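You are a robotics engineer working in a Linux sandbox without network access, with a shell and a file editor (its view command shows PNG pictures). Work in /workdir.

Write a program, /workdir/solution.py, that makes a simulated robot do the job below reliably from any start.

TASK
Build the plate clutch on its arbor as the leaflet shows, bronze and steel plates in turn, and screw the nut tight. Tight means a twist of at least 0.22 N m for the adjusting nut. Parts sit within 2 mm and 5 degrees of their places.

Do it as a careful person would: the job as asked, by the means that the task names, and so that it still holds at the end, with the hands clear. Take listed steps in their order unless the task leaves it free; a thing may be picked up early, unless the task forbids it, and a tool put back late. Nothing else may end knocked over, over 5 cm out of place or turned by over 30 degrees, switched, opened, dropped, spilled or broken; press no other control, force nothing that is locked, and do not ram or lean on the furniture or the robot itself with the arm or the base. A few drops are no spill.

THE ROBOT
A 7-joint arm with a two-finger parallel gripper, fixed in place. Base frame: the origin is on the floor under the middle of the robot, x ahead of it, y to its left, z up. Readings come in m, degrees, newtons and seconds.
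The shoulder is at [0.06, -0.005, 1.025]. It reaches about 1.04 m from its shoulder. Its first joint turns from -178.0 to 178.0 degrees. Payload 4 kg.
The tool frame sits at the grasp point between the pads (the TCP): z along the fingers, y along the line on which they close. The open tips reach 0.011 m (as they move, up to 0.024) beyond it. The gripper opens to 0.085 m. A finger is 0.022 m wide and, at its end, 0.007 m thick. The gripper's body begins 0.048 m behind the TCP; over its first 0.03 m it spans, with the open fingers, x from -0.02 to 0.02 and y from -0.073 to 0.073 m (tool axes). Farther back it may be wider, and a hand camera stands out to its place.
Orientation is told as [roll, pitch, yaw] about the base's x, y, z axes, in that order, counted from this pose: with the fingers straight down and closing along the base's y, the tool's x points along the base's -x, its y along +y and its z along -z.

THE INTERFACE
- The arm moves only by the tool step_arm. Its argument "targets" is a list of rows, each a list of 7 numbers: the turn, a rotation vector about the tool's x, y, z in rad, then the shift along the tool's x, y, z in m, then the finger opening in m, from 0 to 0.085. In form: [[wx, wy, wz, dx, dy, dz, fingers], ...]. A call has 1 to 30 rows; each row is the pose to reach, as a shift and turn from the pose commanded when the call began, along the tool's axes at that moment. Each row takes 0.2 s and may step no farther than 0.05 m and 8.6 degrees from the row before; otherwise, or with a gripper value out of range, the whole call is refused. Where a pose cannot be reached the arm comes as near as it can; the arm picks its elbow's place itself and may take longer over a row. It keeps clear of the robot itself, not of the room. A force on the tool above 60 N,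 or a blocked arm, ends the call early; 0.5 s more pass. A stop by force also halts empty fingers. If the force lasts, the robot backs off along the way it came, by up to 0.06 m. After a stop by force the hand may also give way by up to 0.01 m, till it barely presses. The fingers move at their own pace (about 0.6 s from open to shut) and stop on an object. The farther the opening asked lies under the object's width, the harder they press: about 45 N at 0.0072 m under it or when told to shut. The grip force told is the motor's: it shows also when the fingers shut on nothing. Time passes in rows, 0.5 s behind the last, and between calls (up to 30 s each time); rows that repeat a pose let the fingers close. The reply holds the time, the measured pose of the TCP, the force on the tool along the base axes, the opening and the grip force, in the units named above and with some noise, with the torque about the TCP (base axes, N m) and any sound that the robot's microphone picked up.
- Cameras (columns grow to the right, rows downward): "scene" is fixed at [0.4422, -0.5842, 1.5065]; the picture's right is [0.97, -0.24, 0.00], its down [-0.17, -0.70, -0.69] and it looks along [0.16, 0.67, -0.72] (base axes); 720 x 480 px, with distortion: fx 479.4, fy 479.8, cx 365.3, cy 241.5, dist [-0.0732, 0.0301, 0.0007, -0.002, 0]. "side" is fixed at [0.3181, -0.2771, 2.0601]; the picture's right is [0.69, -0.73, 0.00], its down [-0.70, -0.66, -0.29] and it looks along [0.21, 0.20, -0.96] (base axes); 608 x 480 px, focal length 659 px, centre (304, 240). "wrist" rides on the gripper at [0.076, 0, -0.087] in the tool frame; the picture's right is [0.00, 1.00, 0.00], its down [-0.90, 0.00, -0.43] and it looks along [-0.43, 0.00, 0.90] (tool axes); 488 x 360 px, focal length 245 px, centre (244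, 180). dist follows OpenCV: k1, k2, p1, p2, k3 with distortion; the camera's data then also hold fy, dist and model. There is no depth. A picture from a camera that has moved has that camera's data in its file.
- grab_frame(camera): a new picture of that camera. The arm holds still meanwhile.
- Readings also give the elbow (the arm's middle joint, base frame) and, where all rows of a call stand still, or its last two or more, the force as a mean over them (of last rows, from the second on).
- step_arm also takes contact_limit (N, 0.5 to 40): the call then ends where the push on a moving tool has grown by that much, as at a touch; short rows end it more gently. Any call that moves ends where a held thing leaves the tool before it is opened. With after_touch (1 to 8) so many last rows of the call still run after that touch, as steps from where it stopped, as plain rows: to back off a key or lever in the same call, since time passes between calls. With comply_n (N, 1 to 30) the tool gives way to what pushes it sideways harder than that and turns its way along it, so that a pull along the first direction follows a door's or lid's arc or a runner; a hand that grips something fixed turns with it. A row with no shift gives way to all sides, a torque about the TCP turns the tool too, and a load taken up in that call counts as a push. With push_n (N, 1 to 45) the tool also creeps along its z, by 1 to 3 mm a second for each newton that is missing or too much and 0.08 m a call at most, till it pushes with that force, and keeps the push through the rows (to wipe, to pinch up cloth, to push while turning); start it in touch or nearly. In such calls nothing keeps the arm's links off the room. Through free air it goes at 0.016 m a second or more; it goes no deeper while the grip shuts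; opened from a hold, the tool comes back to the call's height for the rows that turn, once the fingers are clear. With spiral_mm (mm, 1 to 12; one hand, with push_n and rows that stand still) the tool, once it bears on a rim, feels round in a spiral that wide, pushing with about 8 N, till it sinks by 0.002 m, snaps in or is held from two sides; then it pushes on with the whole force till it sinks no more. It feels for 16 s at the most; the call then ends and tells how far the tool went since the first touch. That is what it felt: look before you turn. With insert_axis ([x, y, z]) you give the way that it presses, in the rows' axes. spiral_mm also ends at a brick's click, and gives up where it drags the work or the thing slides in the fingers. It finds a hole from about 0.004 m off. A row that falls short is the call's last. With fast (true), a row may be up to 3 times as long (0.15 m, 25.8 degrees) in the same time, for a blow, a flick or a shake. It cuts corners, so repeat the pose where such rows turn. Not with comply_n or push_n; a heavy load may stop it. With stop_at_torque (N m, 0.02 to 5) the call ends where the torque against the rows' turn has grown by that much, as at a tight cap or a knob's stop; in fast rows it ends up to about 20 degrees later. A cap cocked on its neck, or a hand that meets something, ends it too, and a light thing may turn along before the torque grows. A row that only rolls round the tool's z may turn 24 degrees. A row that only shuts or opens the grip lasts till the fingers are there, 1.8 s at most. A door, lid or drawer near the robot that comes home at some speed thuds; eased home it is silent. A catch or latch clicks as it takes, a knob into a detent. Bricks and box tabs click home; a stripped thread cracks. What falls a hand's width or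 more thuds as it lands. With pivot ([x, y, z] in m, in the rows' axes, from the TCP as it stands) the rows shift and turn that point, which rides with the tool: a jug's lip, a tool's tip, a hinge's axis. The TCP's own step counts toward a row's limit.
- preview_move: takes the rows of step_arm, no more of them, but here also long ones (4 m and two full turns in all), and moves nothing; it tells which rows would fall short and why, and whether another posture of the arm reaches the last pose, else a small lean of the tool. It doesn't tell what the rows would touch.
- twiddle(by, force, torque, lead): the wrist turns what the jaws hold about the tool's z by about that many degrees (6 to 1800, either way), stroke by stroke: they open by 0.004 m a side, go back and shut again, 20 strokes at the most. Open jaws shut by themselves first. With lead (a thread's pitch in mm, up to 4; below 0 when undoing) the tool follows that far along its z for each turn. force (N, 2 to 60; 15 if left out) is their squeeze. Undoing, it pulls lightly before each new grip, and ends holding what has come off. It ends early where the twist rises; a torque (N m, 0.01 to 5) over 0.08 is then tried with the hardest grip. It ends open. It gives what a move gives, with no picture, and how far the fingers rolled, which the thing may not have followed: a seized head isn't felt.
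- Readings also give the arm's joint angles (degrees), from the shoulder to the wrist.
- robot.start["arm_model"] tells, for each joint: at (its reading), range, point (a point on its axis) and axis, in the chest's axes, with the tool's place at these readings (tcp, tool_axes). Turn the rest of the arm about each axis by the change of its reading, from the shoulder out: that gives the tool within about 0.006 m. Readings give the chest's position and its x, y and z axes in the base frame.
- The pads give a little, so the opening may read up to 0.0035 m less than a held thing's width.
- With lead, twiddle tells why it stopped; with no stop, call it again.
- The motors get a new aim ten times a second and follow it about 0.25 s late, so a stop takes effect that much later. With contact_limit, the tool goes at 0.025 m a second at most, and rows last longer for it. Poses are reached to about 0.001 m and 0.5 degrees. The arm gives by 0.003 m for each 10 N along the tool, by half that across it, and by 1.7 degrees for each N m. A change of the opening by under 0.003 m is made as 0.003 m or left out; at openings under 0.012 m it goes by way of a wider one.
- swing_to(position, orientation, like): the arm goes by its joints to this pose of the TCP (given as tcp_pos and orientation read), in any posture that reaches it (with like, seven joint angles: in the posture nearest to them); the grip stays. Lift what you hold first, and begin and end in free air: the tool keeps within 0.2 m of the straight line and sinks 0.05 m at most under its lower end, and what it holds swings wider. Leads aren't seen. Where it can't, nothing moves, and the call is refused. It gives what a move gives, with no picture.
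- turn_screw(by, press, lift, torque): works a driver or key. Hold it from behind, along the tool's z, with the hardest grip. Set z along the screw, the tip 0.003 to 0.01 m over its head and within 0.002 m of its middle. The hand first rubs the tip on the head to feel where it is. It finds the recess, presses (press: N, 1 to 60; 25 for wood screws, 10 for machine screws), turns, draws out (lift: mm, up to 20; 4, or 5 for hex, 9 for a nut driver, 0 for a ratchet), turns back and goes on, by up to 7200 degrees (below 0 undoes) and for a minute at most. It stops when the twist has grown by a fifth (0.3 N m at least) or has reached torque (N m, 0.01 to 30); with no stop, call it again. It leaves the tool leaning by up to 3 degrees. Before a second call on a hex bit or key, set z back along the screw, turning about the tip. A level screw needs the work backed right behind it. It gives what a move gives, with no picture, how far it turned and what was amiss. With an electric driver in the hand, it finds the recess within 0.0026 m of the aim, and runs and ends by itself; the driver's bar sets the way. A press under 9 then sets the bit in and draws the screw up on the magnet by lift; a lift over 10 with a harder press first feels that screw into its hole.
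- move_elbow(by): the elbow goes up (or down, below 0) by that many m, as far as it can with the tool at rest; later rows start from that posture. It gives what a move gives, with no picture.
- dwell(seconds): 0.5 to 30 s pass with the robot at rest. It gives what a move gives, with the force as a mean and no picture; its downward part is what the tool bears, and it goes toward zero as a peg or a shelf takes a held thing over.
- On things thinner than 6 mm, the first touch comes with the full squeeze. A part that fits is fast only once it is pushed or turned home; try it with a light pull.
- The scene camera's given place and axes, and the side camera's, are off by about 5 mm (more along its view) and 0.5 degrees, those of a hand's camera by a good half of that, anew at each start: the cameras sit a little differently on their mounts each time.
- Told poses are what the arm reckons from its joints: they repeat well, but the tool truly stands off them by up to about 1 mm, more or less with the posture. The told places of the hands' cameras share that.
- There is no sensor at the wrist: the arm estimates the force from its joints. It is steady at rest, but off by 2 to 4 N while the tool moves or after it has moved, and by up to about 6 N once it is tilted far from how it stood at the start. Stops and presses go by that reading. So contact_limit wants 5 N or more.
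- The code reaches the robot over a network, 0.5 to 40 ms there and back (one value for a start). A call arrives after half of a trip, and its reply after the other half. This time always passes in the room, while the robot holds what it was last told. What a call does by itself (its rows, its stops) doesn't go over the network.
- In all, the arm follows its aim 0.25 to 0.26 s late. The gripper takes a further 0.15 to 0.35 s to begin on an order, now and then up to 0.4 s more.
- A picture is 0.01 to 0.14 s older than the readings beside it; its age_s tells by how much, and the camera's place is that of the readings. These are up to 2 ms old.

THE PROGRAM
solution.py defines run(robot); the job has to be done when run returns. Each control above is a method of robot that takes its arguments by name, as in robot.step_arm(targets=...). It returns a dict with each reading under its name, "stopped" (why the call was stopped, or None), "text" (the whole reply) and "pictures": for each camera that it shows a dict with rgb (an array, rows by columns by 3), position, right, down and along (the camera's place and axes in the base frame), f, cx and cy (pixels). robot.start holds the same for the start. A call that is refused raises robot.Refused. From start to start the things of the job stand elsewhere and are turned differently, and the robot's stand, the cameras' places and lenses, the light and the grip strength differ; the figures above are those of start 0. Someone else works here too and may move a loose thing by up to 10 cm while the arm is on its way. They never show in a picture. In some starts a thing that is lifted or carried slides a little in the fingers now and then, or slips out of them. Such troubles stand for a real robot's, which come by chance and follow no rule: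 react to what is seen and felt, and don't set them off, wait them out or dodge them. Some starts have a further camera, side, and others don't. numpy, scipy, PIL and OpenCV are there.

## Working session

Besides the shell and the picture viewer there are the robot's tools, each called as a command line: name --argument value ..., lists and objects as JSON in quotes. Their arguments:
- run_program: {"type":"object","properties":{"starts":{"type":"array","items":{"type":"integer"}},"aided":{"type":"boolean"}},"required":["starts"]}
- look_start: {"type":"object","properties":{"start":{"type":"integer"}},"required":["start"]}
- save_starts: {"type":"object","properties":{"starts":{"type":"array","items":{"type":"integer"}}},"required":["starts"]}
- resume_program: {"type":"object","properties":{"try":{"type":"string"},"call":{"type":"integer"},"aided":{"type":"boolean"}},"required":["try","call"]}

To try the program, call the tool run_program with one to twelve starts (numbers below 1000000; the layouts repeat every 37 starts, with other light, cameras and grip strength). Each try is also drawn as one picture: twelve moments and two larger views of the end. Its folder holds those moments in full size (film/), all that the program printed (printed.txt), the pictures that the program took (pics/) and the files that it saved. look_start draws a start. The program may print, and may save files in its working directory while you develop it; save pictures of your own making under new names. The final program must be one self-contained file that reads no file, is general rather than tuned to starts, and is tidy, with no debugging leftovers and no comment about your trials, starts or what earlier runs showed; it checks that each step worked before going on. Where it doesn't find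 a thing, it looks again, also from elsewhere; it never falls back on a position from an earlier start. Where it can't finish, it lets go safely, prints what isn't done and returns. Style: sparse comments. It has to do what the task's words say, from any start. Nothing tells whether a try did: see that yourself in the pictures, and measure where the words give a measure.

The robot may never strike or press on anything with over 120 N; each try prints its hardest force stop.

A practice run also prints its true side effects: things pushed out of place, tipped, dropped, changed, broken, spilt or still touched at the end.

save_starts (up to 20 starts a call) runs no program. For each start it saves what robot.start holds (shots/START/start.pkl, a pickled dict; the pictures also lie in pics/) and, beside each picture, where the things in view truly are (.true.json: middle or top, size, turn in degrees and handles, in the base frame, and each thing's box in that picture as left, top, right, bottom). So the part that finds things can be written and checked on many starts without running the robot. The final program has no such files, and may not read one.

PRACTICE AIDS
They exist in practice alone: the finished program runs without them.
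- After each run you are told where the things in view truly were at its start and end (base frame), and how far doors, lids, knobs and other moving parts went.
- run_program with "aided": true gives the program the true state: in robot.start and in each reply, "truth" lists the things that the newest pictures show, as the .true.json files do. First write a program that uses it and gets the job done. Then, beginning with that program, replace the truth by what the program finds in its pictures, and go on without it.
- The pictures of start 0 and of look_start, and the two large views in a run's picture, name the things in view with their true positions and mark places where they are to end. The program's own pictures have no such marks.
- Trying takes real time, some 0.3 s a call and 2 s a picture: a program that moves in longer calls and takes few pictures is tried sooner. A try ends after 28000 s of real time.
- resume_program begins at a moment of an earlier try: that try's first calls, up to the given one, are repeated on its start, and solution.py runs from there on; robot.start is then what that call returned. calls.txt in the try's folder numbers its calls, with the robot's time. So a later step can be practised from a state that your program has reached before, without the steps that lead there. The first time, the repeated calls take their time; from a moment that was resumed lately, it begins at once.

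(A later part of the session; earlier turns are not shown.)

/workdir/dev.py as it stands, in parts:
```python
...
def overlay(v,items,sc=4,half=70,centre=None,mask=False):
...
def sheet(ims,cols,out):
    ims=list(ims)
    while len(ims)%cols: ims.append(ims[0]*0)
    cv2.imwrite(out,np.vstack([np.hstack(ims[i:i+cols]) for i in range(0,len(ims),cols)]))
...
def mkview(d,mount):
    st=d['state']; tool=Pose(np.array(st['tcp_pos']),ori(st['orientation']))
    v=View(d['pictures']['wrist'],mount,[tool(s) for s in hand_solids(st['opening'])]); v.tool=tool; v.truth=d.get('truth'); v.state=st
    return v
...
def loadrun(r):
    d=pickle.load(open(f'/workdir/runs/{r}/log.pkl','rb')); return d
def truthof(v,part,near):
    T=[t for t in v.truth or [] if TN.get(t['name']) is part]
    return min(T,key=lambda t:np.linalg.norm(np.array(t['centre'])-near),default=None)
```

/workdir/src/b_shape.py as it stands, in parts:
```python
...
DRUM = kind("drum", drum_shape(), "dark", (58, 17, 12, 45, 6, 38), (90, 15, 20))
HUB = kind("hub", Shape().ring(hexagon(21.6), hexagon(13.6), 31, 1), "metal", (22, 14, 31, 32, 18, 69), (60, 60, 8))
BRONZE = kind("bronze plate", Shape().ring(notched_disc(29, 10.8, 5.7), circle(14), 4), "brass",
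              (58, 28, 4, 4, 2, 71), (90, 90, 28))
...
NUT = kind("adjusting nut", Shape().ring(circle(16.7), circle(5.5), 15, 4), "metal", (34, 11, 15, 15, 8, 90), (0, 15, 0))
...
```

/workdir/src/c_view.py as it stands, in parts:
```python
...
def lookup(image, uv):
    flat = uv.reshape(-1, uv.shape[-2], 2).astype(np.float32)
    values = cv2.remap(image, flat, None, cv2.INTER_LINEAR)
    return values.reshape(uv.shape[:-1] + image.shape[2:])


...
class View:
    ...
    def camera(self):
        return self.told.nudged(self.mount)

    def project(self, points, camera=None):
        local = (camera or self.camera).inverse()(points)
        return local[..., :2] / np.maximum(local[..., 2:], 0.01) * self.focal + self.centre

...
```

run_program --starts '[63,64,65,66,67,68,69,70,71,72,73,74]' --aided true

```text
start 63: the program ran to its end; ended at 695 s after 546 calls; force stops 0; side effects: none; picture: runs/047_start63/film.png
truly, at the start (base frame, m): clutch washer middle [0.488, 0.23, 0.761], turned -90.0 degrees; clutch drum middle [0.709, -0.014, 0.762], turned 38.0 degrees; clutch hub middle [0.724, -0.145, 0.756], turned -141.0 degrees; bronze clutch plate middle [0.58, 0.25, 0.761], turned -90.0 degrees; steel clutch plate middle [0.58, -0.24, 0.761], turned -73.0 degrees; bronze clutch plate middle [0.58, 0.158, 0.761], turned -68.0 degrees; steel clutch plate middle [0.58, -0.325, 0.761], turned -39.0 degrees; bronze clutch plate middle [0.672, 0.25, 0.761], turned -46.0 degrees; steel clutch plate middle [0.67, -0.24, 0.761], turned -5.0 degrees; bronze clutch plate middle [0.672, 0.158, 0.761], turned -24.0 degrees; pressure plate middle [0.584, 0.067, 0.745], turned 111.0 degrees; thrust collar middle [0.67, -0.325, 0.761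], turned -90.0 degrees; adjusting nut middle [0.738, -0.273, 0.747], turned -21.0 degrees
truly, at the end (base frame, m): clutch washer middle [0.625, -0.04, 0.764], turned -89.0 degrees; clutch drum middle [0.625, -0.04, 0.788], turned 90.0 degrees; clutch hub middle [0.625, -0.04, 0.794], turned -90.0 degrees; bronze clutch plate middle [0.625, -0.04, 0.78], turned -90.0 degrees; steel clutch plate middle [0.625, -0.04, 0.784], turned -89.0 degrees; bronze clutch plate middle [0.625, -0.039, 0.796], turned 90.0 degrees; steel clutch plate middle [0.625, -0.04, 0.792], turned -30.0 degrees; bronze clutch plate middle [0.625, -0.04, 0.788], turned -90.0 degrees; steel clutch plate middle [0.625, -0.04, 0.8], turned -90.0 degrees; bronze clutch plate middle [0.682, 0.141, 0.761], turned 1.0 degrees; pressure plate middle [0.615, 0.052, 0.745], turned 99.0 degrees; thrust collar middle [0.67, -0.325, 0.761], turned -90.0 degrees; adjusting nut middle [0.738, -0.273, 0.747], turned -21.0 degrees; clutch leaflet middle [0.917, -0.083, 0.873], turned -83.0 degrees
bronze plate: test drop 1/6
bronze plate: test drop 2/6
bronze plate: the fingers missed it
bronze plate: the fingers missed it
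steel plate: test drop 1/6
Stopped: the bronze plate was not found. Not done: bronze plate, pressure plate, thrust collar, adjusting nut.

start 64: the program ran to its end; ended at 894 s after 628 calls; force stops 0; side effects: none; picture: runs/047_start64/film.png
truly, at the start (base frame, m): clutch washer middle [0.538, 0.33, 0.761], turned -90.0 degrees; clutch drum middle [0.787, 0.072, 0.762], turned -72.0 degrees; clutch hub middle [0.804, 0.178, 0.756], turned -104.0 degrees; bronze clutch plate middle [0.63, 0.35, 0.761], turned -90.0 degrees; steel clutch plate middle [0.63, -0.14, 0.761], turned -73.0 degrees; bronze clutch plate middle [0.63, 0.258, 0.761], turned -68.0 degrees; steel clutch plate middle [0.63, -0.225, 0.761], turned -39.0 degrees; bronze clutch plate middle [0.722, 0.35, 0.761], turned -46.0 degrees; steel clutch plate middle [0.72, -0.14, 0.761], turned -5.0 degrees; bronze clutch plate middle [0.722, 0.258, 0.761], turned -24.0 degrees; pressure plate middle [0.598, 0.041, 0.745], turned -61.0 degrees; thrust collar middle [0.72, -0.225, 0.761], turned -90.0 degrees; adjusting nut middle [0.532, -0.195, 0.747], turned -43.0 degrees
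truly, at the end (base frame, m): clutch washer middle [0.675, 0.06, 0.764], turned -90.0 degrees; clutch drum middle [0.675, 0.06, 0.788], turned 0.0 degrees; clutch hub middle [0.675, 0.06, 0.794], turned -91.0 degrees; bronze clutch plate middle [0.675, 0.06, 0.788], turned -90.0 degrees; steel clutch plate middle [0.675, 0.06, 0.784], turned -91.0 degrees; bronze clutch plate middle [0.676, 0.059, 0.78], turned -90.0 degrees; steel clutch plate middle [0.675, 0.06, 0.792], turned -90.0 degrees; bronze clutch plate middle [0.676, 0.059, 0.804], turned -90.0 degrees; steel clutch plate middle [0.675, 0.06, 0.8], turned -31.0 degrees; bronze clutch plate middle [0.675, 0.06, 0.796], turned 0.0 degrees; pressure plate middle [0.675, 0.06, 0.811], turned -91.0 degrees; thrust collar middle [0.675, 0.06, 0.818], turned -90.0 degrees; adjusting nut middle [0.675, 0.06, 0.828], turned 175.0 degrees; clutch leaflet middle [0.96, -0.015, 0.873], turned -89.0 degrees
steel plate: test drop 4/8
steel plate: it slipped out of the fingers
steel plate: the fingers missed it
adjusting nut: test drop 3/8
The clutch is built and its nut is tight.

start 65: the program ran to its end; ended at 1080 s after 833 calls; force stops 0; side effects: none; picture: runs/047_start65/film.png
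truly, at the start (base frame, m): clutch washer middle [0.538, 0.33, 0.761], turned -90.0 degrees; clutch drum middle [0.568, 0.019, 0.762], turned 57.0 degrees; clutch hub middle [0.531, 0.389, 0.756], turned -151.0 degrees; bronze clutch plate middle [0.63, 0.35, 0.761], turned -90.0 degrees; steel clutch plate middle [0.63, -0.14, 0.761], turned -73.0 degrees; bronze clutch plate middle [0.63, 0.258, 0.761], turned -68.0 degrees; steel clutch plate middle [0.63, -0.225, 0.761], turned -39.0 degrees; bronze clutch plate middle [0.722, 0.35, 0.761], turned -46.0 degrees; steel clutch plate middle [0.72, -0.14, 0.761], turned -5.0 degrees; bronze clutch plate middle [0.722, 0.258, 0.761], turned -24.0 degrees; pressure plate middle [0.51, -0.135, 0.745], turned 153.0 degrees; thrust collar middle [0.72, -0.225, 0.761], turned -90.0 degrees; adjusting nut middle [0.743, -0.029, 0.747], turned 133.0 degrees
truly, at the end (base frame, m): clutch washer middle [0.675, 0.06, 0.764], turned -88.0 degrees; clutch drum middle [0.675, 0.06, 0.788], turned 180.0 degrees; clutch hub middle [0.675, 0.06, 0.794], turned -150.0 degrees; bronze clutch plate middle [0.675, 0.06, 0.804], turned -90.0 degrees; steel clutch plate middle [0.675, 0.06, 0.784], turned -90.0 degrees; bronze clutch plate middle [0.675, 0.06, 0.78], turned -90.0 degrees; steel clutch plate middle [0.676, 0.06, 0.792], turned 150.0 degrees; bronze clutch plate middle [0.675, 0.06, 0.788], turned -90.0 degrees; steel clutch plate middle [0.676, 0.06, 0.8], turned -30.0 degrees; bronze clutch plate middle [0.676, 0.06, 0.796], turned 0.0 degrees; pressure plate middle [0.676, 0.06, 0.811], turned 150.0 degrees; thrust collar middle [0.675, 0.059, 0.819], turned 59.0 degrees; adjusting nut middle [0.74, -0.04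, 0.757], turned -149.0 degrees; flanged bush middle [0.675, -0.42, 0.751], turned -90.0 degrees; short gear shaft middle [0.755, -0.427, 0.78], turned -90.0 degrees; gear spacer middle [0.595, -0.45, 0.748], turned -90.0 degrees
washer: test drop 2/8
drum: test drop 3/5
hub: test drop 7/9
hub: it slipped out of the fingers
bronze plate: test drop 3/8
steel plate: test drop 4/8
bronze plate: the fingers missed it
thrust collar: test drop 3/8
thrust collar: it slipped out of the fingers
adjusting nut: test drop 1/3
Stopped: the adjusting nut was not found. Not done: adjusting nut.

start 66: the program ran to its end; ended at 1172 s after 869 calls; force stops 0; side effects: none; picture: runs/047_start66/film.png
truly, at the start (base frame, m): clutch washer middle [0.588, 0.33, 0.761], turned -90.0 degrees; clutch drum middle [0.616, 0.047, 0.762], turned 32.0 degrees; clutch hub middle [0.62, 0.174, 0.756], turned 143.0 degrees; bronze clutch plate middle [0.68, 0.35, 0.761], turned -90.0 degrees; steel clutch plate middle [0.68, -0.14, 0.761], turned -73.0 degrees; bronze clutch plate middle [0.68, 0.258, 0.761], turned -68.0 degrees; steel clutch plate middle [0.68, -0.225, 0.761], turned -39.0 degrees; bronze clutch plate middle [0.772, 0.35, 0.761], turned -46.0 degrees; steel clutch plate middle [0.77, -0.14, 0.761], turned -5.0 degrees; bronze clutch plate middle [0.772, 0.258, 0.761], turned -24.0 degrees; pressure plate middle [0.764, -0.018, 0.745], turned 121.0 degrees; thrust collar middle [0.77, -0.225, 0.761], turned -90.0 degrees; adjusting nut middle [0.701, -0.303, 0.747], turned -124.0 degrees
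truly, at the end (base frame, m): clutch washer middle [0.725, 0.06, 0.764], turned -90.0 degrees; clutch drum middle [0.725, 0.06, 0.788], turned 90.0 degrees; clutch hub middle [0.725, 0.06, 0.794], turned 149.0 degrees; bronze clutch plate middle [0.726, 0.06, 0.796], turned 0.0 degrees; steel clutch plate middle [0.725, 0.06, 0.784], turned -91.0 degrees; bronze clutch plate middle [0.726, 0.06, 0.78], turned -90.0 degrees; steel clutch plate middle [0.725, 0.06, 0.792], turned -31.0 degrees; bronze clutch plate middle [0.725, 0.059, 0.788], turned -90.0 degrees; steel clutch plate middle [0.725, 0.06, 0.8], turned -31.0 degrees; bronze clutch plate middle [0.725, 0.06, 0.804], turned -91.0 degrees; pressure plate middle [0.725, 0.06, 0.811], turned -92.0 degrees; thrust collar middle [0.726, 0.06, 0.818], turned 139.0 degrees; adjusting nut middle [0.725, 0.06, 0.828], turned 138.0 degrees; clutch leaflet middle [1.034, 0.098, 0.873], turned -94.0 degrees
hub: test drop 1/4
bronze plate: test drop 4/8
bronze plate: test drop 1/4
steel plate: test drop 6/12
bronze plate: it slipped out of the fingers
thrust collar: test drop 0/8
thrust collar: it slipped out of the fingers
adjusting nut: it slipped out of the fingers
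adjusting nut: it slipped out of the fingers
adjusting nut: test drop 1/4
The clutch is built and its nut is tight.

start 67: the program ran to its end; ended at 918 s after 664 calls; force stops 0; side effects: none; picture: runs/047_start67/film.png
truly, at the start (base frame, m): clutch washer middle [0.488, 0.28, 0.761], turned -90.0 degrees; clutch drum middle [0.476, -0.101, 0.762], turned -10.0 degrees; clutch hub middle [0.548, -0.124, 0.756], turned 150.0 degrees; bronze clutch plate middle [0.58, 0.3, 0.761], turned -90.0 degrees; steel clutch plate middle [0.58, -0.19, 0.761], turned -73.0 degrees; bronze clutch plate middle [0.58, 0.208, 0.761], turned -68.0 degrees; steel clutch plate middle [0.58, -0.275, 0.761], turned -39.0 degrees; bronze clutch plate middle [0.672, 0.3, 0.761], turned -46.0 degrees; steel clutch plate middle [0.67, -0.19, 0.761], turned -5.0 degrees; bronze clutch plate middle [0.672, 0.208, 0.761], turned -24.0 degrees; pressure plate middle [0.479, -0.288, 0.745], turned 18.0 degrees; thrust collar middle [0.67, -0.275, 0.761], turned -90.0 degrees; adjusting nut middle [0.478, -0.22, 0.747], turned -108.0 degrees
truly, at the end (base frame, m): clutch washer middle [0.625, 0.01, 0.764], turned -91.0 degrees; clutch drum middle [0.625, 0.01, 0.788], turned -1.0 degrees; clutch hub middle [0.625, 0.01, 0.794], turned 150.0 degrees; bronze clutch plate middle [0.625, 0.01, 0.788], turned -91.0 degrees; steel clutch plate middle [0.625, 0.01, 0.784], turned 31.0 degrees; bronze clutch plate middle [0.625, 0.01, 0.803], turned -1.0 degrees; steel clutch plate middle [0.625, 0.01, 0.791], turned -30.0 degrees; bronze clutch plate middle [0.625, 0.01, 0.78], turned -91.0 degrees; steel clutch plate middle [0.625, 0.01, 0.799],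 turned -31.0 degrees; bronze clutch plate middle [0.625, 0.011, 0.795], turned -91.0 degrees; pressure plate middle [0.625, 0.01, 0.811], turned -31.0 degrees; thrust collar middle [0.626, 0.01, 0.818], turned -91.0 degrees; adjusting nut middle [0.625, 0.01, 0.828], turned 91.0 degrees; clutch leaflet middle [0.933, 0.056, 0.873], turned -80.0 degrees
bronze plate: test drop 0/6
steel plate: test drop 4/6
bronze plate: test drop 0/6
adjusting nut: test drop 5/7
The clutch is built and its nut is tight.

start 68: the program crashed; ended at 238 s after 172 calls; force stops 0; side effects: none; picture: runs/047_start68/film.png
truly, at the start (base frame, m): clutch washer middle [0.488, 0.13, 0.761], turned -90.0 degrees; clutch drum middle [0.526, -0.057, 0.762], turned 14.0 degrees; clutch hub middle [0.608, -0.212, 0.756], turned 145.0 degrees; bronze clutch plate middle [0.58, 0.15, 0.761], turned -90.0 degrees; steel clutch plate middle [0.58, -0.34, 0.761], turned -73.0 degrees; bronze clutch plate middle [0.58, 0.058, 0.761], turned -68.0 degrees; steel clutch plate middle [0.58, -0.425, 0.761], turned -39.0 degrees; bronze clutch plate middle [0.672, 0.15, 0.761], turned -46.0 degrees; steel clutch plate middle [0.67, -0.34, 0.761], turned -5.0 degrees; bronze clutch plate middle [0.672, 0.058, 0.761], turned -24.0 degrees; pressure plate middle [0.759, -0.207, 0.745], turned -123.0 degrees; thrust collar middle [0.67, -0.425, 0.761], turned -90.0 degrees; adjusting nut middle [0.715, -0.282, 0.747], turned 92.0 degrees
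truly, at the end (base frame, m): clutch washer middle [0.625, -0.14, 0.764], turned -90.0 degrees; clutch drum middle [0.625, -0.14, 0.788], turned 0.0 degrees; clutch hub middle [0.607, -0.319, 0.761], turned -134.0 degrees; bronze clutch plate middle [0.58, 0.15, 0.761], turned -90.0 degrees; steel clutch plate middle [0.579, -0.341, 0.761], turned -74.0 degrees; bronze clutch plate middle [0.58, 0.058, 0.761], turned -68.0 degrees; steel clutch plate middle [0.58, -0.425, 0.761], turned -39.0 degrees; bronze clutch plate middle [0.672, 0.15, 0.761], turned -46.0 degrees; steel clutch plate middle [0.67, -0.34, 0.761], turned -5.0 degrees; bronze clutch plate middle [0.672, 0.058, 0.761], turned -24.0 degrees; pressure plate middle [0.759, -0.207, 0.745], turned -123.0 degrees; thrust collar middle [0.67, -0.425, 0.761], turned -90.0 degrees; adjusting nut middle [0.715, -0.282, 0.747], turned 92.0 degrees
hub: test drop 0/7
Traceback (most recent call last):
  File "solution.py", line 1460, in run
    try: _run(robot)
         ~~~~^^^^^^^
  File "solution.py", line 1374, in run
    job.build()
    ~~~~~~~~~^^
  File "solution.py", line 1361, in build
    self.install(part, seat * MM)
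    ~~~~~~~~~~~~^^^^^^^^^^^^^^^^^
  File "solution.py", line 1449, in install
    L('INSTALL', part.name); return ins0(self, part, seat)
                                    ~~~~^^^^^^^^^^^^^^^^^^
  File "solution.py", line 1245, in install
    seen = seen or self.search(part, near)
                   ~~~~~~~~~~~^^^^^^^^^^^^
  File "solution.py", line 1010, in search
    seen = self.examine(rough.kind, rough.pose.p)
  File "solution.py", line 1408, in g
    try: out = f(self, *a, **k)
               ~^^^^^^^^^^^^^^^
  File "solution.py", line 998, in examine
    seen = locate([self.arm.look_at(above + (0, side, 0), 0.24) for side in (-0.07, 0.07)], part, near)
  File "solution.py", line 465, in locate
    best = max((fit(near, tilt) for tilt in tilts), key=lambda seen: seen.score)
  File "solution.py", line 465, in <genexpr>
    best = max((fit(near, tilt) for tilt in tilts), key=lambda seen: seen.score)
                ~~~^^^^^^^^^^^^
  File "solution.py", line 460, in fit
    pose = refine(views, part.shape, Pose(middle - R @ face, R), slack)
  File "solution.py", line 389, in refine
    distance, weight = view.offsets(uv, normal, reach)
                       ~~~~~~~~~~~~^^^^^^^^^^^^^^^^^^^
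  File "solution.py", line 354, in offsets
    gx, gy = lookup(self.gx, line), lookup(self.gy, line)
             ~~~~~~^^^^^^^^^^^^^^^
  File "solution.py", line 270, in lookup
    values = cv2.remap(image, flat, None, cv2.INTER_LINEAR)
cv2.error: OpenCV(4.12.0) /io/opencv/modules/imgproc/src/imgwarp.cpp:1703: error: (-215:Assertion failed) !_map1.empty() in function 'remap'

start 69: the program crashed; ended at 193 s after 149 calls; force stops 0; side effects: none; picture: runs/047_start69/film.png
truly, at the start (base frame, m): clutch washer middle [0.438, 0.23, 0.761], turned -90.0 degrees; clutch drum middle [0.463, -0.028, 0.762], turned -100.0 degrees; clutch hub middle [0.693, -0.11, 0.756], turned 137.0 degrees; bronze clutch plate middle [0.53, 0.25, 0.761], turned -90.0 degrees; steel clutch plate middle [0.53, -0.24, 0.761], turned -73.0 degrees; bronze clutch plate middle [0.53, 0.158, 0.761], turned -68.0 degrees; steel clutch plate middle [0.53, -0.325, 0.761], turned -39.0 degrees; bronze clutch plate middle [0.622, 0.25, 0.761], turned -46.0 degrees; steel clutch plate middle [0.62, -0.24, 0.761], turned -5.0 degrees; bronze clutch plate middle [0.622, 0.158, 0.761], turned -24.0 degrees; pressure plate middle [0.548, -0.434, 0.745], turned 61.0 degrees; thrust collar middle [0.62, -0.325, 0.761], turned -90.0 degrees; adjusting nut middle [0.485, -0.142, 0.747], turned -113.0 degrees
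truly, at the end (base frame, m): clutch washer middle [0.575, -0.04, 0.764], turned -90.0 degrees; clutch drum middle [0.575, -0.04, 0.788], turned -90.0 degrees; clutch hub middle [0.708, -0.082, 0.751], turned 101.0 degrees; bronze clutch plate middle [0.53, 0.25, 0.761], turned -90.0 degrees; steel clutch plate middle [0.53, -0.24, 0.761], turned -73.0 degrees; bronze clutch plate middle [0.53, 0.158, 0.761], turned -68.0 degrees; steel clutch plate middle [0.53, -0.325, 0.761], turned -39.0 degrees; bronze clutch plate middle [0.622, 0.25, 0.761], turned -46.0 degrees; steel clutch plate middle [0.62, -0.24, 0.761], turned -5.0 degrees; bronze clutch plate middle [0.622, 0.158, 0.761], turned -24.0 degrees; pressure plate middle [0.548, -0.434, 0.745], turned 61.0 degrees; thrust collar middle [0.62, -0.325, 0.761], turned -90.0 degrees; adjusting nut middle [0.485, -0.142, 0.747], turned -113.0 degrees
hub: test drop 0/10
Traceback (most recent call last):
  File "solution.py", line 1460, in run
    try: _run(robot)
         ~~~~^^^^^^^
  File "solution.py", line 1374, in run
    job.build()
    ~~~~~~~~~^^
  File "solution.py", line 1361, in build
    self.install(part, seat * MM)
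    ~~~~~~~~~~~~^^^^^^^^^^^^^^^^^
  File "solution.py", line 1449, in install
    L('INSTALL', part.name); return ins0(self, part, seat)
                                    ~~~~^^^^^^^^^^^^^^^^^^
  File "solution.py", line 1245, in install
    seen = seen or self.search(part, near)
                   ~~~~~~~~~~~^^^^^^^^^^^^
  File "solution.py", line 1010, in search
    seen = self.examine(rough.kind, rough.pose.p)
  File "solution.py", line 1408, in g
    try: out = f(self, *a, **k)
               ~^^^^^^^^^^^^^^^
  File "solution.py", line 998, in examine
    seen = locate([self.arm.look_at(above + (0, side, 0), 0.24) for side in (-0.07, 0.07)], part, near)
  File "solution.py", line 465, in locate
    best = max((fit(near, tilt) for tilt in tilts), key=lambda seen: seen.score)
  File "solution.py", line 465, in <genexpr>
    best = max((fit(near, tilt) for tilt in tilts), key=lambda seen: seen.score)
                ~~~^^^^^^^^^^^^
  File "solution.py", line 460, in fit
    pose = refine(views, part.shape, Pose(middle - R @ face, R), slack)
  File "solution.py", line 389, in refine
    distance, weight = view.offsets(uv, normal, reach)
                       ~~~~~~~~~~~~^^^^^^^^^^^^^^^^^^^
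  File "solution.py", line 354, in offsets
    gx, gy = lookup(self.gx, line), lookup(self.gy, line)
             ~~~~~~^^^^^^^^^^^^^^^
  File "solution.py", line 270, in lookup
    values = cv2.remap(image, flat, None, cv2.INTER_LINEAR)
cv2.error: OpenCV(4.12.0) /io/opencv/modules/imgproc/src/imgwarp.cpp:1703: error: (-215:Assertion failed) !_map1.empty() in function 'remap'

start 70: the program ran to its end; ended at 1073 s after 857 calls; force stops 0; side effects: none; picture: runs/047_start70/film.png
truly, at the start (base frame, m): clutch washer middle [0.588, 0.18, 0.761], turned -90.0 degrees; clutch drum middle [0.644, 0.003, 0.762], turned 36.0 degrees; clutch hub middle [0.593, 0.085, 0.756], turned 124.0 degrees; bronze clutch plate middle [0.68, 0.2, 0.761], turned -90.0 degrees; steel clutch plate middle [0.68, -0.29, 0.761], turned -73.0 degrees; bronze clutch plate middle [0.68, 0.108, 0.761], turned -68.0 degrees; steel clutch plate middle [0.68, -0.375, 0.761], turned -39.0 degrees; bronze clutch plate middle [0.772, 0.2, 0.761], turned -46.0 degrees; steel clutch plate middle [0.77, -0.29, 0.761], turned -5.0 degrees; bronze clutch plate middle [0.772, 0.108, 0.761], turned -24.0 degrees; pressure plate middle [0.598, -0.112, 0.745], turned -119.0 degrees; thrust collar middle [0.77, -0.375, 0.761], turned -90.0 degrees; adjusting nut middle [0.664, -0.221, 0.747], turned -164.0 degrees
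truly, at the end (base frame, m): clutch washer middle [0.725, -0.09, 0.764], turned 37.0 degrees; clutch drum middle [0.725, -0.09, 0.788], turned 0.0 degrees; clutch hub middle [0.725, -0.09, 0.794], turned 149.0 degrees; bronze clutch plate middle [0.725, -0.09, 0.788], turned -91.0 degrees; steel clutch plate middle [0.725, -0.09, 0.784], turned -91.0 degrees; bronze clutch plate middle [0.725, -0.09, 0.78], turned -90.0 degrees; steel clutch plate middle [0.725, -0.09, 0.792], turned -32.0 degrees; bronze clutch plate middle [0.725, -0.09, 0.804], turned -91.0 degrees; steel clutch plate middle [0.725, -0.09, 0.8], turned 29.0 degrees; bronze clutch plate middle [0.725, -0.091, 0.796], turned -1.0 degrees; pressure plate middle [0.725, -0.09, 0.811], turned -31.0 degrees; thrust collar middle [0.725, -0.089, 0.818], turned -76.0 degrees; adjusting nut middle [0.725, -0.09, 0.828], turned 72.0 degrees; clutch leaflet middle [0.946, -0.001, 0.873], turned -86.0 degrees
washer: test drop 2/8
bronze plate: test drop 6/9
steel plate: test drop 2/6
pressure plate: test drop 0/4
Stopped: the nut could not be shown to be tight. Not done: adjusting nut.

start 71: the program ran to its end; ended at 921 s after 654 calls; force stops 0; side effects: none; picture: runs/047_start71/film.png
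truly, at the start (base frame, m): clutch washer middle [0.488, 0.23, 0.761], turned -90.0 degrees; clutch drum middle [0.723, -0.026, 0.762], turned 95.0 degrees; clutch hub middle [0.71, 0.082, 0.756], turned 7.0 degrees; bronze clutch plate middle [0.58, 0.25, 0.761], turned -90.0 degrees; steel clutch plate middle [0.58, -0.24, 0.761], turned -73.0 degrees; bronze clutch plate middle [0.58, 0.158, 0.761], turned -68.0 degrees; steel clutch plate middle [0.58, -0.325, 0.761], turned -39.0 degrees; bronze clutch plate middle [0.672, 0.25, 0.761], turned -46.0 degrees; steel clutch plate middle [0.67, -0.24, 0.761], turned -5.0 degrees; bronze clutch plate middle [0.672, 0.158, 0.761], turned -24.0 degrees; pressure plate middle [0.611, -0.13, 0.745], turned -138.0 degrees; thrust collar middle [0.67, -0.325, 0.761], turned -90.0 degrees; adjusting nut middle [0.522, -0.164, 0.747], turned -134.0 degrees
truly, at the end (base frame, m): clutch washer middle [0.625, -0.041, 0.764], turned -76.0 degrees; clutch drum middle [0.625, -0.04, 0.788], turned -178.0 degrees; clutch hub middle [0.625, -0.04, 0.794], turned -29.0 degrees; bronze clutch plate middle [0.625, -0.04, 0.78], turned -88.0 degrees; steel clutch plate middle [0.625, -0.04, 0.784], turned -88.0 degrees; bronze clutch plate middle [0.625, -0.041, 0.804], turned -178.0 degrees; steel clutch plate middle [0.625, -0.04, 0.792], turned -28.0 degrees; bronze clutch plate middle [0.625, -0.041, 0.788], turned -88.0 degrees; steel clutch plate middle [0.625, -0.04, 0.8], turned -28.0 degrees; bronze clutch plate middle [0.625, -0.041, 0.796], turned 2.0 degrees; pressure plate middle [0.625, -0.04, 0.811], turned 150.0 degrees; thrust collar middle [0.625, -0.04, 0.818], turned -90.0 degrees; adjusting nut middle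 [0.625, -0.04, 0.828], turned 100.0 degrees; clutch leaflet middle [0.921, -0.087, 0.873], turned -81.0 degrees
washer: test drop 1/8
bronze plate: test drop 3/6
bronze plate: the fingers missed it
bronze plate: the fingers missed it
adjusting nut: test drop 3/5
The clutch is built and its nut is tight.

start 72: the program ran to its end; ended at 1463 s after 1065 calls; force stops 0; side effects: none; picture: runs/047_start72/film.png
truly, at the start (base frame, m): clutch washer middle [0.438, 0.18, 0.761], turned -90.0 degrees; clutch drum middle [0.445, -0.065, 0.762], turned 77.0 degrees; clutch hub middle [0.372, -0.01, 0.756], turned 169.0 degrees; bronze clutch plate middle [0.53, 0.2, 0.761], turned -90.0 degrees; steel clutch plate middle [0.53, -0.29, 0.761], turned -73.0 degrees; bronze clutch plate middle [0.53, 0.108, 0.761], turned -68.0 degrees; steel clutch plate middle [0.53, -0.375, 0.761], turned -39.0 degrees; bronze clutch plate middle [0.622, 0.2, 0.761], turned -46.0 degrees; steel clutch plate middle [0.62, -0.29, 0.761], turned -5.0 degrees; bronze clutch plate middle [0.622, 0.108, 0.761], turned -24.0 degrees; pressure plate middle [0.647, -0.218, 0.745], turned 33.0 degrees; thrust collar middle [0.62, -0.375, 0.761], turned -90.0 degrees; adjusting nut middle [0.389, -0.345, 0.747], turned -60.0 degrees
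truly, at the end (base frame, m): clutch washer middle [0.575, -0.09, 0.764], turned -77.0 degrees; clutch drum middle [0.575, -0.09, 0.788], turned 90.0 degrees; clutch hub middle [0.575, -0.09, 0.794], turned 149.0 degrees; bronze clutch plate middle [0.575, -0.09, 0.788], turned -90.0 degrees; steel clutch plate middle [0.575, -0.09, 0.792], turned 29.0 degrees; bronze clutch plate middle [0.575, -0.091, 0.78], turned 0.0 degrees; steel clutch plate middle [0.575, -0.09, 0.8], turned -32.0 degrees; bronze clutch plate middle [0.575, -0.09, 0.804], turned 179.0 degrees; steel clutch plate middle [0.575, -0.09, 0.784], turned -31.0 degrees; bronze clutch plate middle [0.575, -0.09, 0.796], turned 0.0 degrees; pressure plate middle [0.575, -0.09, 0.811], turned -31.0 degrees; thrust collar middle [0.575, -0.091, 0.818], turned -90.0 degrees; adjusting nut middle [0.575, -0.09, 0.828], turned 23.0 degrees; clutch leaflet middle [0.857, -0.067, 0.873], turned -106.0 degrees
washer: test drop 3/8
hub: the fingers missed it
bronze plate: test drop 1/6
steel plate: test drop 0/6
steel plate: the fingers missed it
steel plate: the fingers met something on the way down
bronze plate: test drop 5/8
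bronze plate: it slipped out of the fingers
bronze plate: it slipped out of the fingers
bronze plate: it slipped out of the fingers
pressure plate: test drop 6/8
adjusting nut: test drop 0/8
adjusting nut: it slipped out of the fingers
The clutch is built and its nut is tight.

start 73: the program ran to its end; ended at 184 s after 131 calls; force stops 0; side effects: none; picture: runs/047_start73/film.png
truly, at the start (base frame, m): clutch washer middle [0.488, 0.18, 0.761], turned -90.0 degrees; clutch drum middle [0.654, 0.012, 0.762], turned -17.0 degrees; clutch hub middle [0.805, 0.196, 0.756], turned -146.0 degrees; bronze clutch plate middle [0.58, 0.2, 0.761], turned -90.0 degrees; steel clutch plate middle [0.58, -0.29, 0.761], turned -73.0 degrees; bronze clutch plate middle [0.58, 0.108, 0.761], turned -68.0 degrees; steel clutch plate middle [0.58, -0.375, 0.761], turned -39.0 degrees; bronze clutch plate middle [0.672, 0.2, 0.761], turned -46.0 degrees; steel clutch plate middle [0.67, -0.29, 0.761], turned -5.0 degrees; bronze clutch plate middle [0.672, 0.108, 0.761], turned -24.0 degrees; pressure plate middle [0.677, -0.459, 0.745], turned 134.0 degrees; thrust collar middle [0.67, -0.375, 0.761], turned -90.0 degrees; adjusting nut middle [0.529, -0.07, 0.747], turned -165.0 degrees
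truly, at the end (base frame, m): clutch washer middle [0.625, -0.09, 0.764], turned -89.0 degrees; clutch drum middle [0.554, -0.021, 0.769], turned 93.0 degrees; clutch hub middle [0.805, 0.196, 0.756], turned -146.0 degrees; bronze clutch plate middle [0.58, 0.2, 0.761], turned -90.0 degrees; steel clutch plate middle [0.58, -0.29, 0.761], turned -73.0 degrees; bronze clutch plate middle [0.578, 0.086, 0.759], turned -98.0 degrees; steel clutch plate middle [0.58, -0.375, 0.761], turned -39.0 degrees; bronze clutch plate middle [0.672, 0.2, 0.761], turned -46.0 degrees; steel clutch plate middle [0.67, -0.29, 0.761], turned -5.0 degrees; bronze clutch plate middle [0.672, 0.108, 0.761], turned -24.0 degrees; pressure plate middle [0.677, -0.459, 0.745], turned 134.0 degrees; thrust collar middle [0.67, -0.375, 0.761], turned -90.0 degrees; adjusting nut middle [0.529, -0.07, 0.747], turned -165.0 degrees
drum: test drop 0/3
Stopped: the drum was not found. Not done: drum, hub, bronze plate, steel plate, bronze plate, steel plate, bronze plate, steel plate, bronze plate, pressure plate, thrust collar, adjusting nut.

start 74: the program ran to its end; ended at 1121 s after 833 calls; force stops 0; side effects: none; picture: runs/047_start74/film.png
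truly, at the start (base frame, m): clutch washer middle [0.538, 0.28, 0.761], turned -90.0 degrees; clutch drum middle [0.525, 0.022, 0.762], turned -113.0 degrees; clutch hub middle [0.53, 0.122, 0.756], turned -15.0 degrees; bronze clutch plate middle [0.63, 0.3, 0.761], turned -90.0 degrees; steel clutch plate middle [0.63, -0.19, 0.761], turned -73.0 degrees; bronze clutch plate middle [0.63, 0.208, 0.761], turned -68.0 degrees; steel clutch plate middle [0.63, -0.275, 0.761], turned -39.0 degrees; bronze clutch plate middle [0.722, 0.3, 0.761], turned -46.0 degrees; steel clutch plate middle [0.72, -0.19, 0.761], turned -5.0 degrees; bronze clutch plate middle [0.722, 0.208, 0.761], turned -24.0 degrees; pressure plate middle [0.558, -0.076, 0.745], turned -16.0 degrees; thrust collar middle [0.72, -0.275, 0.761], turned -90.0 degrees; adjusting nut middle [0.765, -0.084, 0.747], turned -64.0 degrees
truly, at the end (base frame, m): clutch washer middle [0.675, 0.01, 0.764], turned 88.0 degrees; clutch drum middle [0.675, 0.01, 0.788], turned -90.0 degrees; clutch hub middle [0.675, 0.01, 0.794], turned -31.0 degrees; bronze clutch plate middle [0.675, 0.009, 0.788], turned -91.0 degrees; steel clutch plate middle [0.675, 0.01, 0.784], turned -91.0 degrees; bronze clutch plate middle [0.676, 0.009, 0.78], turned -90.0 degrees; steel clutch plate middle [0.675, 0.01, 0.792], turned 29.0 degrees; bronze clutch plate middle [0.676, 0.01, 0.804], turned -1.0 degrees; steel clutch plate middle [0.675, 0.01, 0.8], turned -31.0 degrees; bronze clutch plate middle [0.676, 0.01, 0.796], turned -1.0 degrees; pressure plate middle [0.676, 0.01, 0.811], turned -31.0 degrees; thrust collar middle [0.676, 0.01, 0.818], turned -91.0 degrees; adjusting nut middle [0.675, 0.01,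 0.828], turned -95.0 degrees; clutch leaflet middle [0.955, 0.052, 0.873], turned -83.0 degrees
washer: test drop 4/8
drum: the fingers missed it
steel plate: it slipped out of the fingers
bronze plate: test drop 6/8
bronze plate: it slipped out of the fingers
adjusting nut: test drop 0/3
The clutch is built and its nut is tight.
```

```bash
cd /workdir; sed -n '/INSTALL adjusting/,$p' runs/047_start70/log.txt | grep -E "twiddle|press|idle|swivel|score" | cut -c1-150; sed -n '/INSTALL adjusting/,$p' runs/047_start70/log.txt | grep -m22 "      by [NTs]" | cut -c1-140 | tail -18
```

```text
adjusting nut #96 score 0.87 grip 42.2 t639 p[665.8, -221.1, 766.5] h0 l0 F[-1.0, 1.0, 0.9] o34.0 J [-18, 61, 5, 58, -6, 61, 23]
  grip #97 score 0.71  moved [-0.1, -0.4, -0.0] [0.0, -0.0, 0.0] err [1.1, -0.2, -0.6] yaw 0.0 tilt 0.2/1
      by swivel None t650 p[727.0, -88.7, 853.4] h45 l0 F[0.6, 0.0, 3.4] o34.0
      by swivel None t656 p[722.7, -91.3, 852.5] h-160 l0 F[-3.4, -0.6, 4.4] o34.0
  twiddle 900.0 None t731 p[725.1, -90.6, 852.8] h-180 l1 F[-0.3, -1.0, 1.1] o50.7
  twiddle 790.0 the twist at the wrist rose to the torque asked for t820 p[725.8, -91.6, 850.0] h-71 l0 F[-1.5, 1.1, 0.1] o50.7
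  idle 0.07 [73.0]
  press h 80.8 twist 0.00x0 yaw [73.0] t846 p[726.0, -91.4, 872.3] h20 l1 F[-0.8, 0.8, 0.4] o20.4
  press h 80.4 twist 0.28x6 yaw [73.0] t864 p[725.9, -89.8, 875.4] h-7 l1 F[-0.9, -0.4, -0.7] o19.2
  press h 80.9 twist 0.27x5 yaw [72.0] t882 p[727.7, -92.4, 874.2] h-4 l2 F[0.3, 1.7, -0.3] o19.2
  press h 80.8 twist 0.27x5 yaw [72.0] t899 p[727.7, -91.3, 874.5] h-3 l2 F[-1.6, -1.4, -0.4] o19.2
  press h 80.8 twist 0.24x5 yaw [72.0] t916 p[727.8, -92.6, 874.5] h-4 l1 F[-0.8, 2.2, -0.3] o19.2
  press h 80.5 twist 0.21x4 yaw [72.0] t933 p[728.1, -91.0, 874.8] h0 l1 F[-1.1, 0.9, -1.1] o19.2
  press h 80.5 twist 0.26x5 yaw [72.0] t951 p[728.8, -91.6, 874.5] h-4 l2 F[-0.8, 1.3, -0.5] o19.2
  press h 80.7 twist 0.29x5 yaw [72.0] t968 p[727.6, -92.0, 875.1] h-4 l2 F[-0.4, 1.4, -1.0] o19.2
  press h 80.8 twist 0.27x4 yaw [72.0] t985 p[728.7, -90.7, 873.9] h0 l2 F[-1.0, 1.4, -0.1] o19.2
  press h 80.8 twist 0.31x5 yaw [72.0] t1002 p[728.8, -90.9, 873.6] h-4 l2 F[-1.6, 0.7, -0.7] o19.2
  press h 80.8 twist 0.29x5 yaw [72.0] t1020 p[729.7, -92.0, 873.5] h-4 l2 F[0.1, -0.2, 0.6] o19.2
  press h 80.7 twist 0.26x5 yaw [72.0] t1037 p[728.0, -92.0, 874.2] h-4 l2 F[-0.9, 1.1, -1.7] o19.2
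  press h 80.5 twist 0.23x5 yaw [72.0] t1054 p[728.4, -91.0, 874.3] h-4 l2 F[-1.4, 0.6, -0.8] o19.2
  press h 80.8 twist 0.23x5 yaw [72.0] t1072 p[728.5, -92.7, 874.6] h-4 l3 F[-2.0, 1.3, 0.3] o19.2
      by None [-0.7, 0.3, -22.2] 0.13 t853 p[725.9, -90.5, 859.6] h20 l1 F[-10.9, 0.2, 28.1] o20.7
      by None [-4.8, -1.3, -30.5] -0.09 t855 p[725.1, -88.7, 859.6] h20 l1 F[-5.5, 1.6, 37.9] o20.4
      by None [-6.2, -0.4, -30.3] -0.02 t856 p[725.0, -88.7, 859.6] h20 l1 F[-3.9, 1.2, 37.3] o20.4
      by None [-6.7, 0.1, -30.3] 0.03 t856 p[724.9, -88.6, 859.6] h20 l1 F[-2.0, 0.4, 35.4] o20.7
      by None [-6.2, 0.2, -30.4] 0.03 t857 p[724.9, -88.5, 859.6] h20 l1 F[-3.2, -0.3, 35.4] o20.7
      by None [-5.0, -0.6, -30.5] 0.25 t858 p[725.0, -88.9, 859.5] h17 l1 F[-6.7, -0.5, 38.3] o20.4
      by None [-4.3, -0.4, -31.0] 0.28 t858 p[725.3, -89.8, 859.8] h13 l1 F[-7.2, 0.7, 38.4] o20.4
      by None [-4.5, 0.8, -30.5] 0.3 t859 p[726.1, -91.0, 859.5] h9 l1 F[-6.1, -0.5, 37.9] o20.4
      by None [-5.2, 2.2, -30.4] 0.29 t860 p[726.8, -91.4, 859.3] h5 l1 F[-5.7, 0.0, 36.0] o20.4
      by None [-6.4, 3.2, -30.4] 0.16 t861 p[727.5, -91.2, 859.4] h1 l2 F[-4.2, -1.8, 36.3] o20.4
      by None [-7.8, 4.2, -30.1] 0.29 t861 p[728.0, -91.4, 859.6] h-3 l2 F[0.6, -3.8, 32.5] o20.7
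      by None [-9.0, 5.6, -29.4] 0.39 t862 p[728.5, -92.1, 859.6] h-7 l2 F[4.1, -5.4, 32.5] o20.4
      by None [-0.7, 0.3, -22.5] 0.16 t872 p[725.4, -90.1, 859.9] h20 l1 F[-10.5, 0.5, 28.2] o20.0
      by None [-5.3, 0.3, -30.6] 0.12 t873 p[725.0, -89.9, 860.0] h20 l1 F[-4.9, 1.0, 36.1] o20.0
      by None [-6.5, 0.5, -30.3] 0.14 t874 p[724.9, -89.8, 860.0] h20 l1 F[-3.4, 0.3, 35.8] o20.4
      by None [-7.0, 0.5, -30.2] 0.07 t875 p[724.9, -89.8, 860.0] h20 l1 F[-1.5, 0.8, 34.0] o20.4
      by None [-6.5, 0.7, -30.3] 0.13 t876 p[724.9, -89.8, 860.0] h20 l1 F[-3.2, 0.3, 35.1] o20.4
      by None [-5.0, 0.1, -30.5] 0.32 t876 p[724.8, -89.3, 859.9] h17 l1 F[-7.4, 1.2, 38.4] o20.4
```

```bash
cd /workdir; python3 lg.py 047 | grep "^grip" | cut -c1-230
```

```text
grip 22.9 twiddle press
grip 37.7 twiddle 900.0 769.0! press idle -0.01 [175.0] 80.7/0.30x7/[175.0] 80.9/0.27x5/[175.0]
grip 23.3 twiddle press
grip 30.8 twiddle 890.0 768.0?768.0 it turns too hard, or the strokes slip, at about 0.34  press idle -0.06 [146.0] 80.8/0.22x5/[143.0] 80.6/0.23x5/[138.0] 80.6/0.16x4/[138.0]
grip 39.7 twiddle 910.0 786.0 180.0 press idle 0.02 [91.0] 80.8/0.30x5/[91.0] 80.7/0.35x5/[91.0] 80.4/0.34x5/[91.0]
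grip 44.0 twiddle press
grip 39.3 twiddle press
grip 42.2 twiddle 900.0 790.0! press idle 0.07 [73.0] 80.8/0.00x0/[73.0] 80.4/0.28x6/[73.0] 80.9/0.27x5/[72.0] 80.8/0.27x5/[72.0] 80.8/0.24x5/[72.0] 80.5/0.21x4/[72.0] 80.5/0.26x5/[72.0] 80.7/0.29x5/[72.0] 80.8/0.27x4/[72.0] 80.8/
grip 25.4 twiddle 920.0 762.0! press idle 0.24 [107.0] 80.6/0.51x6/[100.0] 80.6/0.50x7/[100.0]
grip 30.2 twiddle 930.0 710.0?710.0 it turns too hard, or the strokes slip, at about 0.34  press idle 0.09 [46.0] 80.6/0.34x4/[37.0] 80.8/0.33x6/[33.0] 81.0/0.00x0/[32.0] 80.7/0.32x6/[29.0] 80.7/0.37x5/[23.0] 80.8/0.34x5/[23.0]
grip 22.7 twiddle press
grip 36.4 twiddle 900.0 818.0! press idle -0.02 [-95.0] 80.6/0.22x4/[-95.0] 80.5/0.21x6/[-95.0] 80.5/0.21x5/[-95.0] 80.6/0.20x5/[-95.0] 80.6/0.24x4/[-95.0] 80.7/0.22x5/[-95.0] 80.6/0.28x5/[-95.0]
```

```bash
cd /workdir; for s in 63 65 68 69 73; do echo == $s; tail -12 runs/047_start$s/log.txt | grep -E "^survey|EXAMINE|inspect" | sed 's/np.float64//; s/\[(.*//' | cut -c1-150; done; cat > t24.py <<'E'
exec(open('dev.py').read())
ims=[]
for r,kind,near in [('047_start63',BRONZE,(.682,.141,.761)),('047_start65',NUT,(.74,-.04,.757)),('047_start68',HUB,(.607,-.319,.761)),('047_start69',HUB,(.708,-.082,.751)),('047_start73',DRUM,(.554,-.021,.769))]:
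    d=loadrun(r); near=np.array(near); V=[mkview(p,d['mount']) for p in d['pics'][-18:]]
    V=[v for v in V if lookup(v.clear,v.project(near[None]))[0]>.9]
    V.sort(key=lambda v:np.linalg.norm(v.camera.p-near))
    print(r,truthof(V[0],kind,near))
    for v in V[:2]: ims.append(overlay(v,[],4,36,near))
sheet(ims,5,'v/a.png')
E
python3 t24.py
```

```text
== 63
  inspect #93 (0.77, [-0.1, -0.0, 0.0], -0.1, 'err [0.2, 0.0, -0.6] yaw -0.1 tilt 0.0/0')
survey 100 0.7394000000000001 [625.3, -40.0, 739.4] -0.2 
  EXAMINE #101 bronze plate ((0.4), [682.1, 141.9, 756.7], 'err [0.5, 0.0, -2.5] yaw -2.5 tilt 26.9/152')
  EXAMINE #103 bronze plate None
survey 110 0.7394000000000001 [625.3, -40.0, 739.4] -0.2 
  EXAMINE #111 bronze plate ((0.42), [681.9, 142.4, 757.2], 'err [0.3, 0.7, -2.0] yaw -2.4 tilt 26.2/152')
  EXAMINE #113 bronze plate None
survey 120 0.7394000000000001 [625.3, -40.0, 739.4] -0.2 
  EXAMINE #121 bronze plate ((0.39), [682.3, 142.6, 758.2], 'err [0.7, 0.8, -1.0] yaw -3.0 tilt 26.9/152')
== 65
  EXAMINE #160 adjusting nut None
  inspect #160 None
survey 168 0.7399000000000001 [676.0, 58.6, 739.9] -0.2 
  EXAMINE #169 adjusting nut None
  EXAMINE #171 adjusting nut None
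survey 178 0.7399000000000001 [676.0, 58.6, 739.9] -0.2 
survey 184 0.7399000000000001 [676.0, 58.6, 739.9] -0.2 
  EXAMINE #185 adjusting nut None
  EXAMINE #187 adjusting nut None
== 68
== 69
== 73
  EXAMINE #18 drum None
  inspect #18 None
survey 25 0.7391000000000001 [624.6, -89.5, 739.1] -0.0 
survey 31 0.7391000000000001 [624.6, -89.5, 739.1] -0.0 
  EXAMINE #32 drum None
  EXAMINE #34 drum None
survey 41 0.7391000000000001 [624.6, -89.5, 739.1] -0.0 
  EXAMINE #42 drum None
047_start63 {'name': 'bronze clutch plate', 'centre': [0.682, 0.141, 0.761], 'size': [0.058, 0.058, 0.004], 'yaw': 1.0, 'tilt': 152, 'foot_top_z': [0.74, 0.781]}
047_start65 {'name': 'adjusting nut', 'centre': [0.74, -0.04, 0.757], 'size': [0.034, 0.034, 0.015], 'yaw': -149.0, 'tilt': 90, 'foot_top_z': [0.74, 0.774]}
047_start68 {'name': 'clutch hub', 'centre': [0.607, -0.319, 0.761], 'size': [0.022, 0.025, 0.032], 'yaw': -134.0, 'tilt': 90, 'foot_top_z': [0.744, 0.778]}
047_start69 {'name': 'clutch hub', 'centre': [0.708, -0.082, 0.751], 'size': [0.022, 0.025, 0.032], 'yaw': 101.0, 'tilt': 90, 'foot_top_z': [0.735, 0.767]}
047_start73 {'name': 'clutch drum', 'centre': [0.554, -0.021, 0.769], 'size': [0.058, 0.058, 0.045], 'yaw': 93.0, 'tilt': 90, 'foot_top_z': [0.729, 0.809]}
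```

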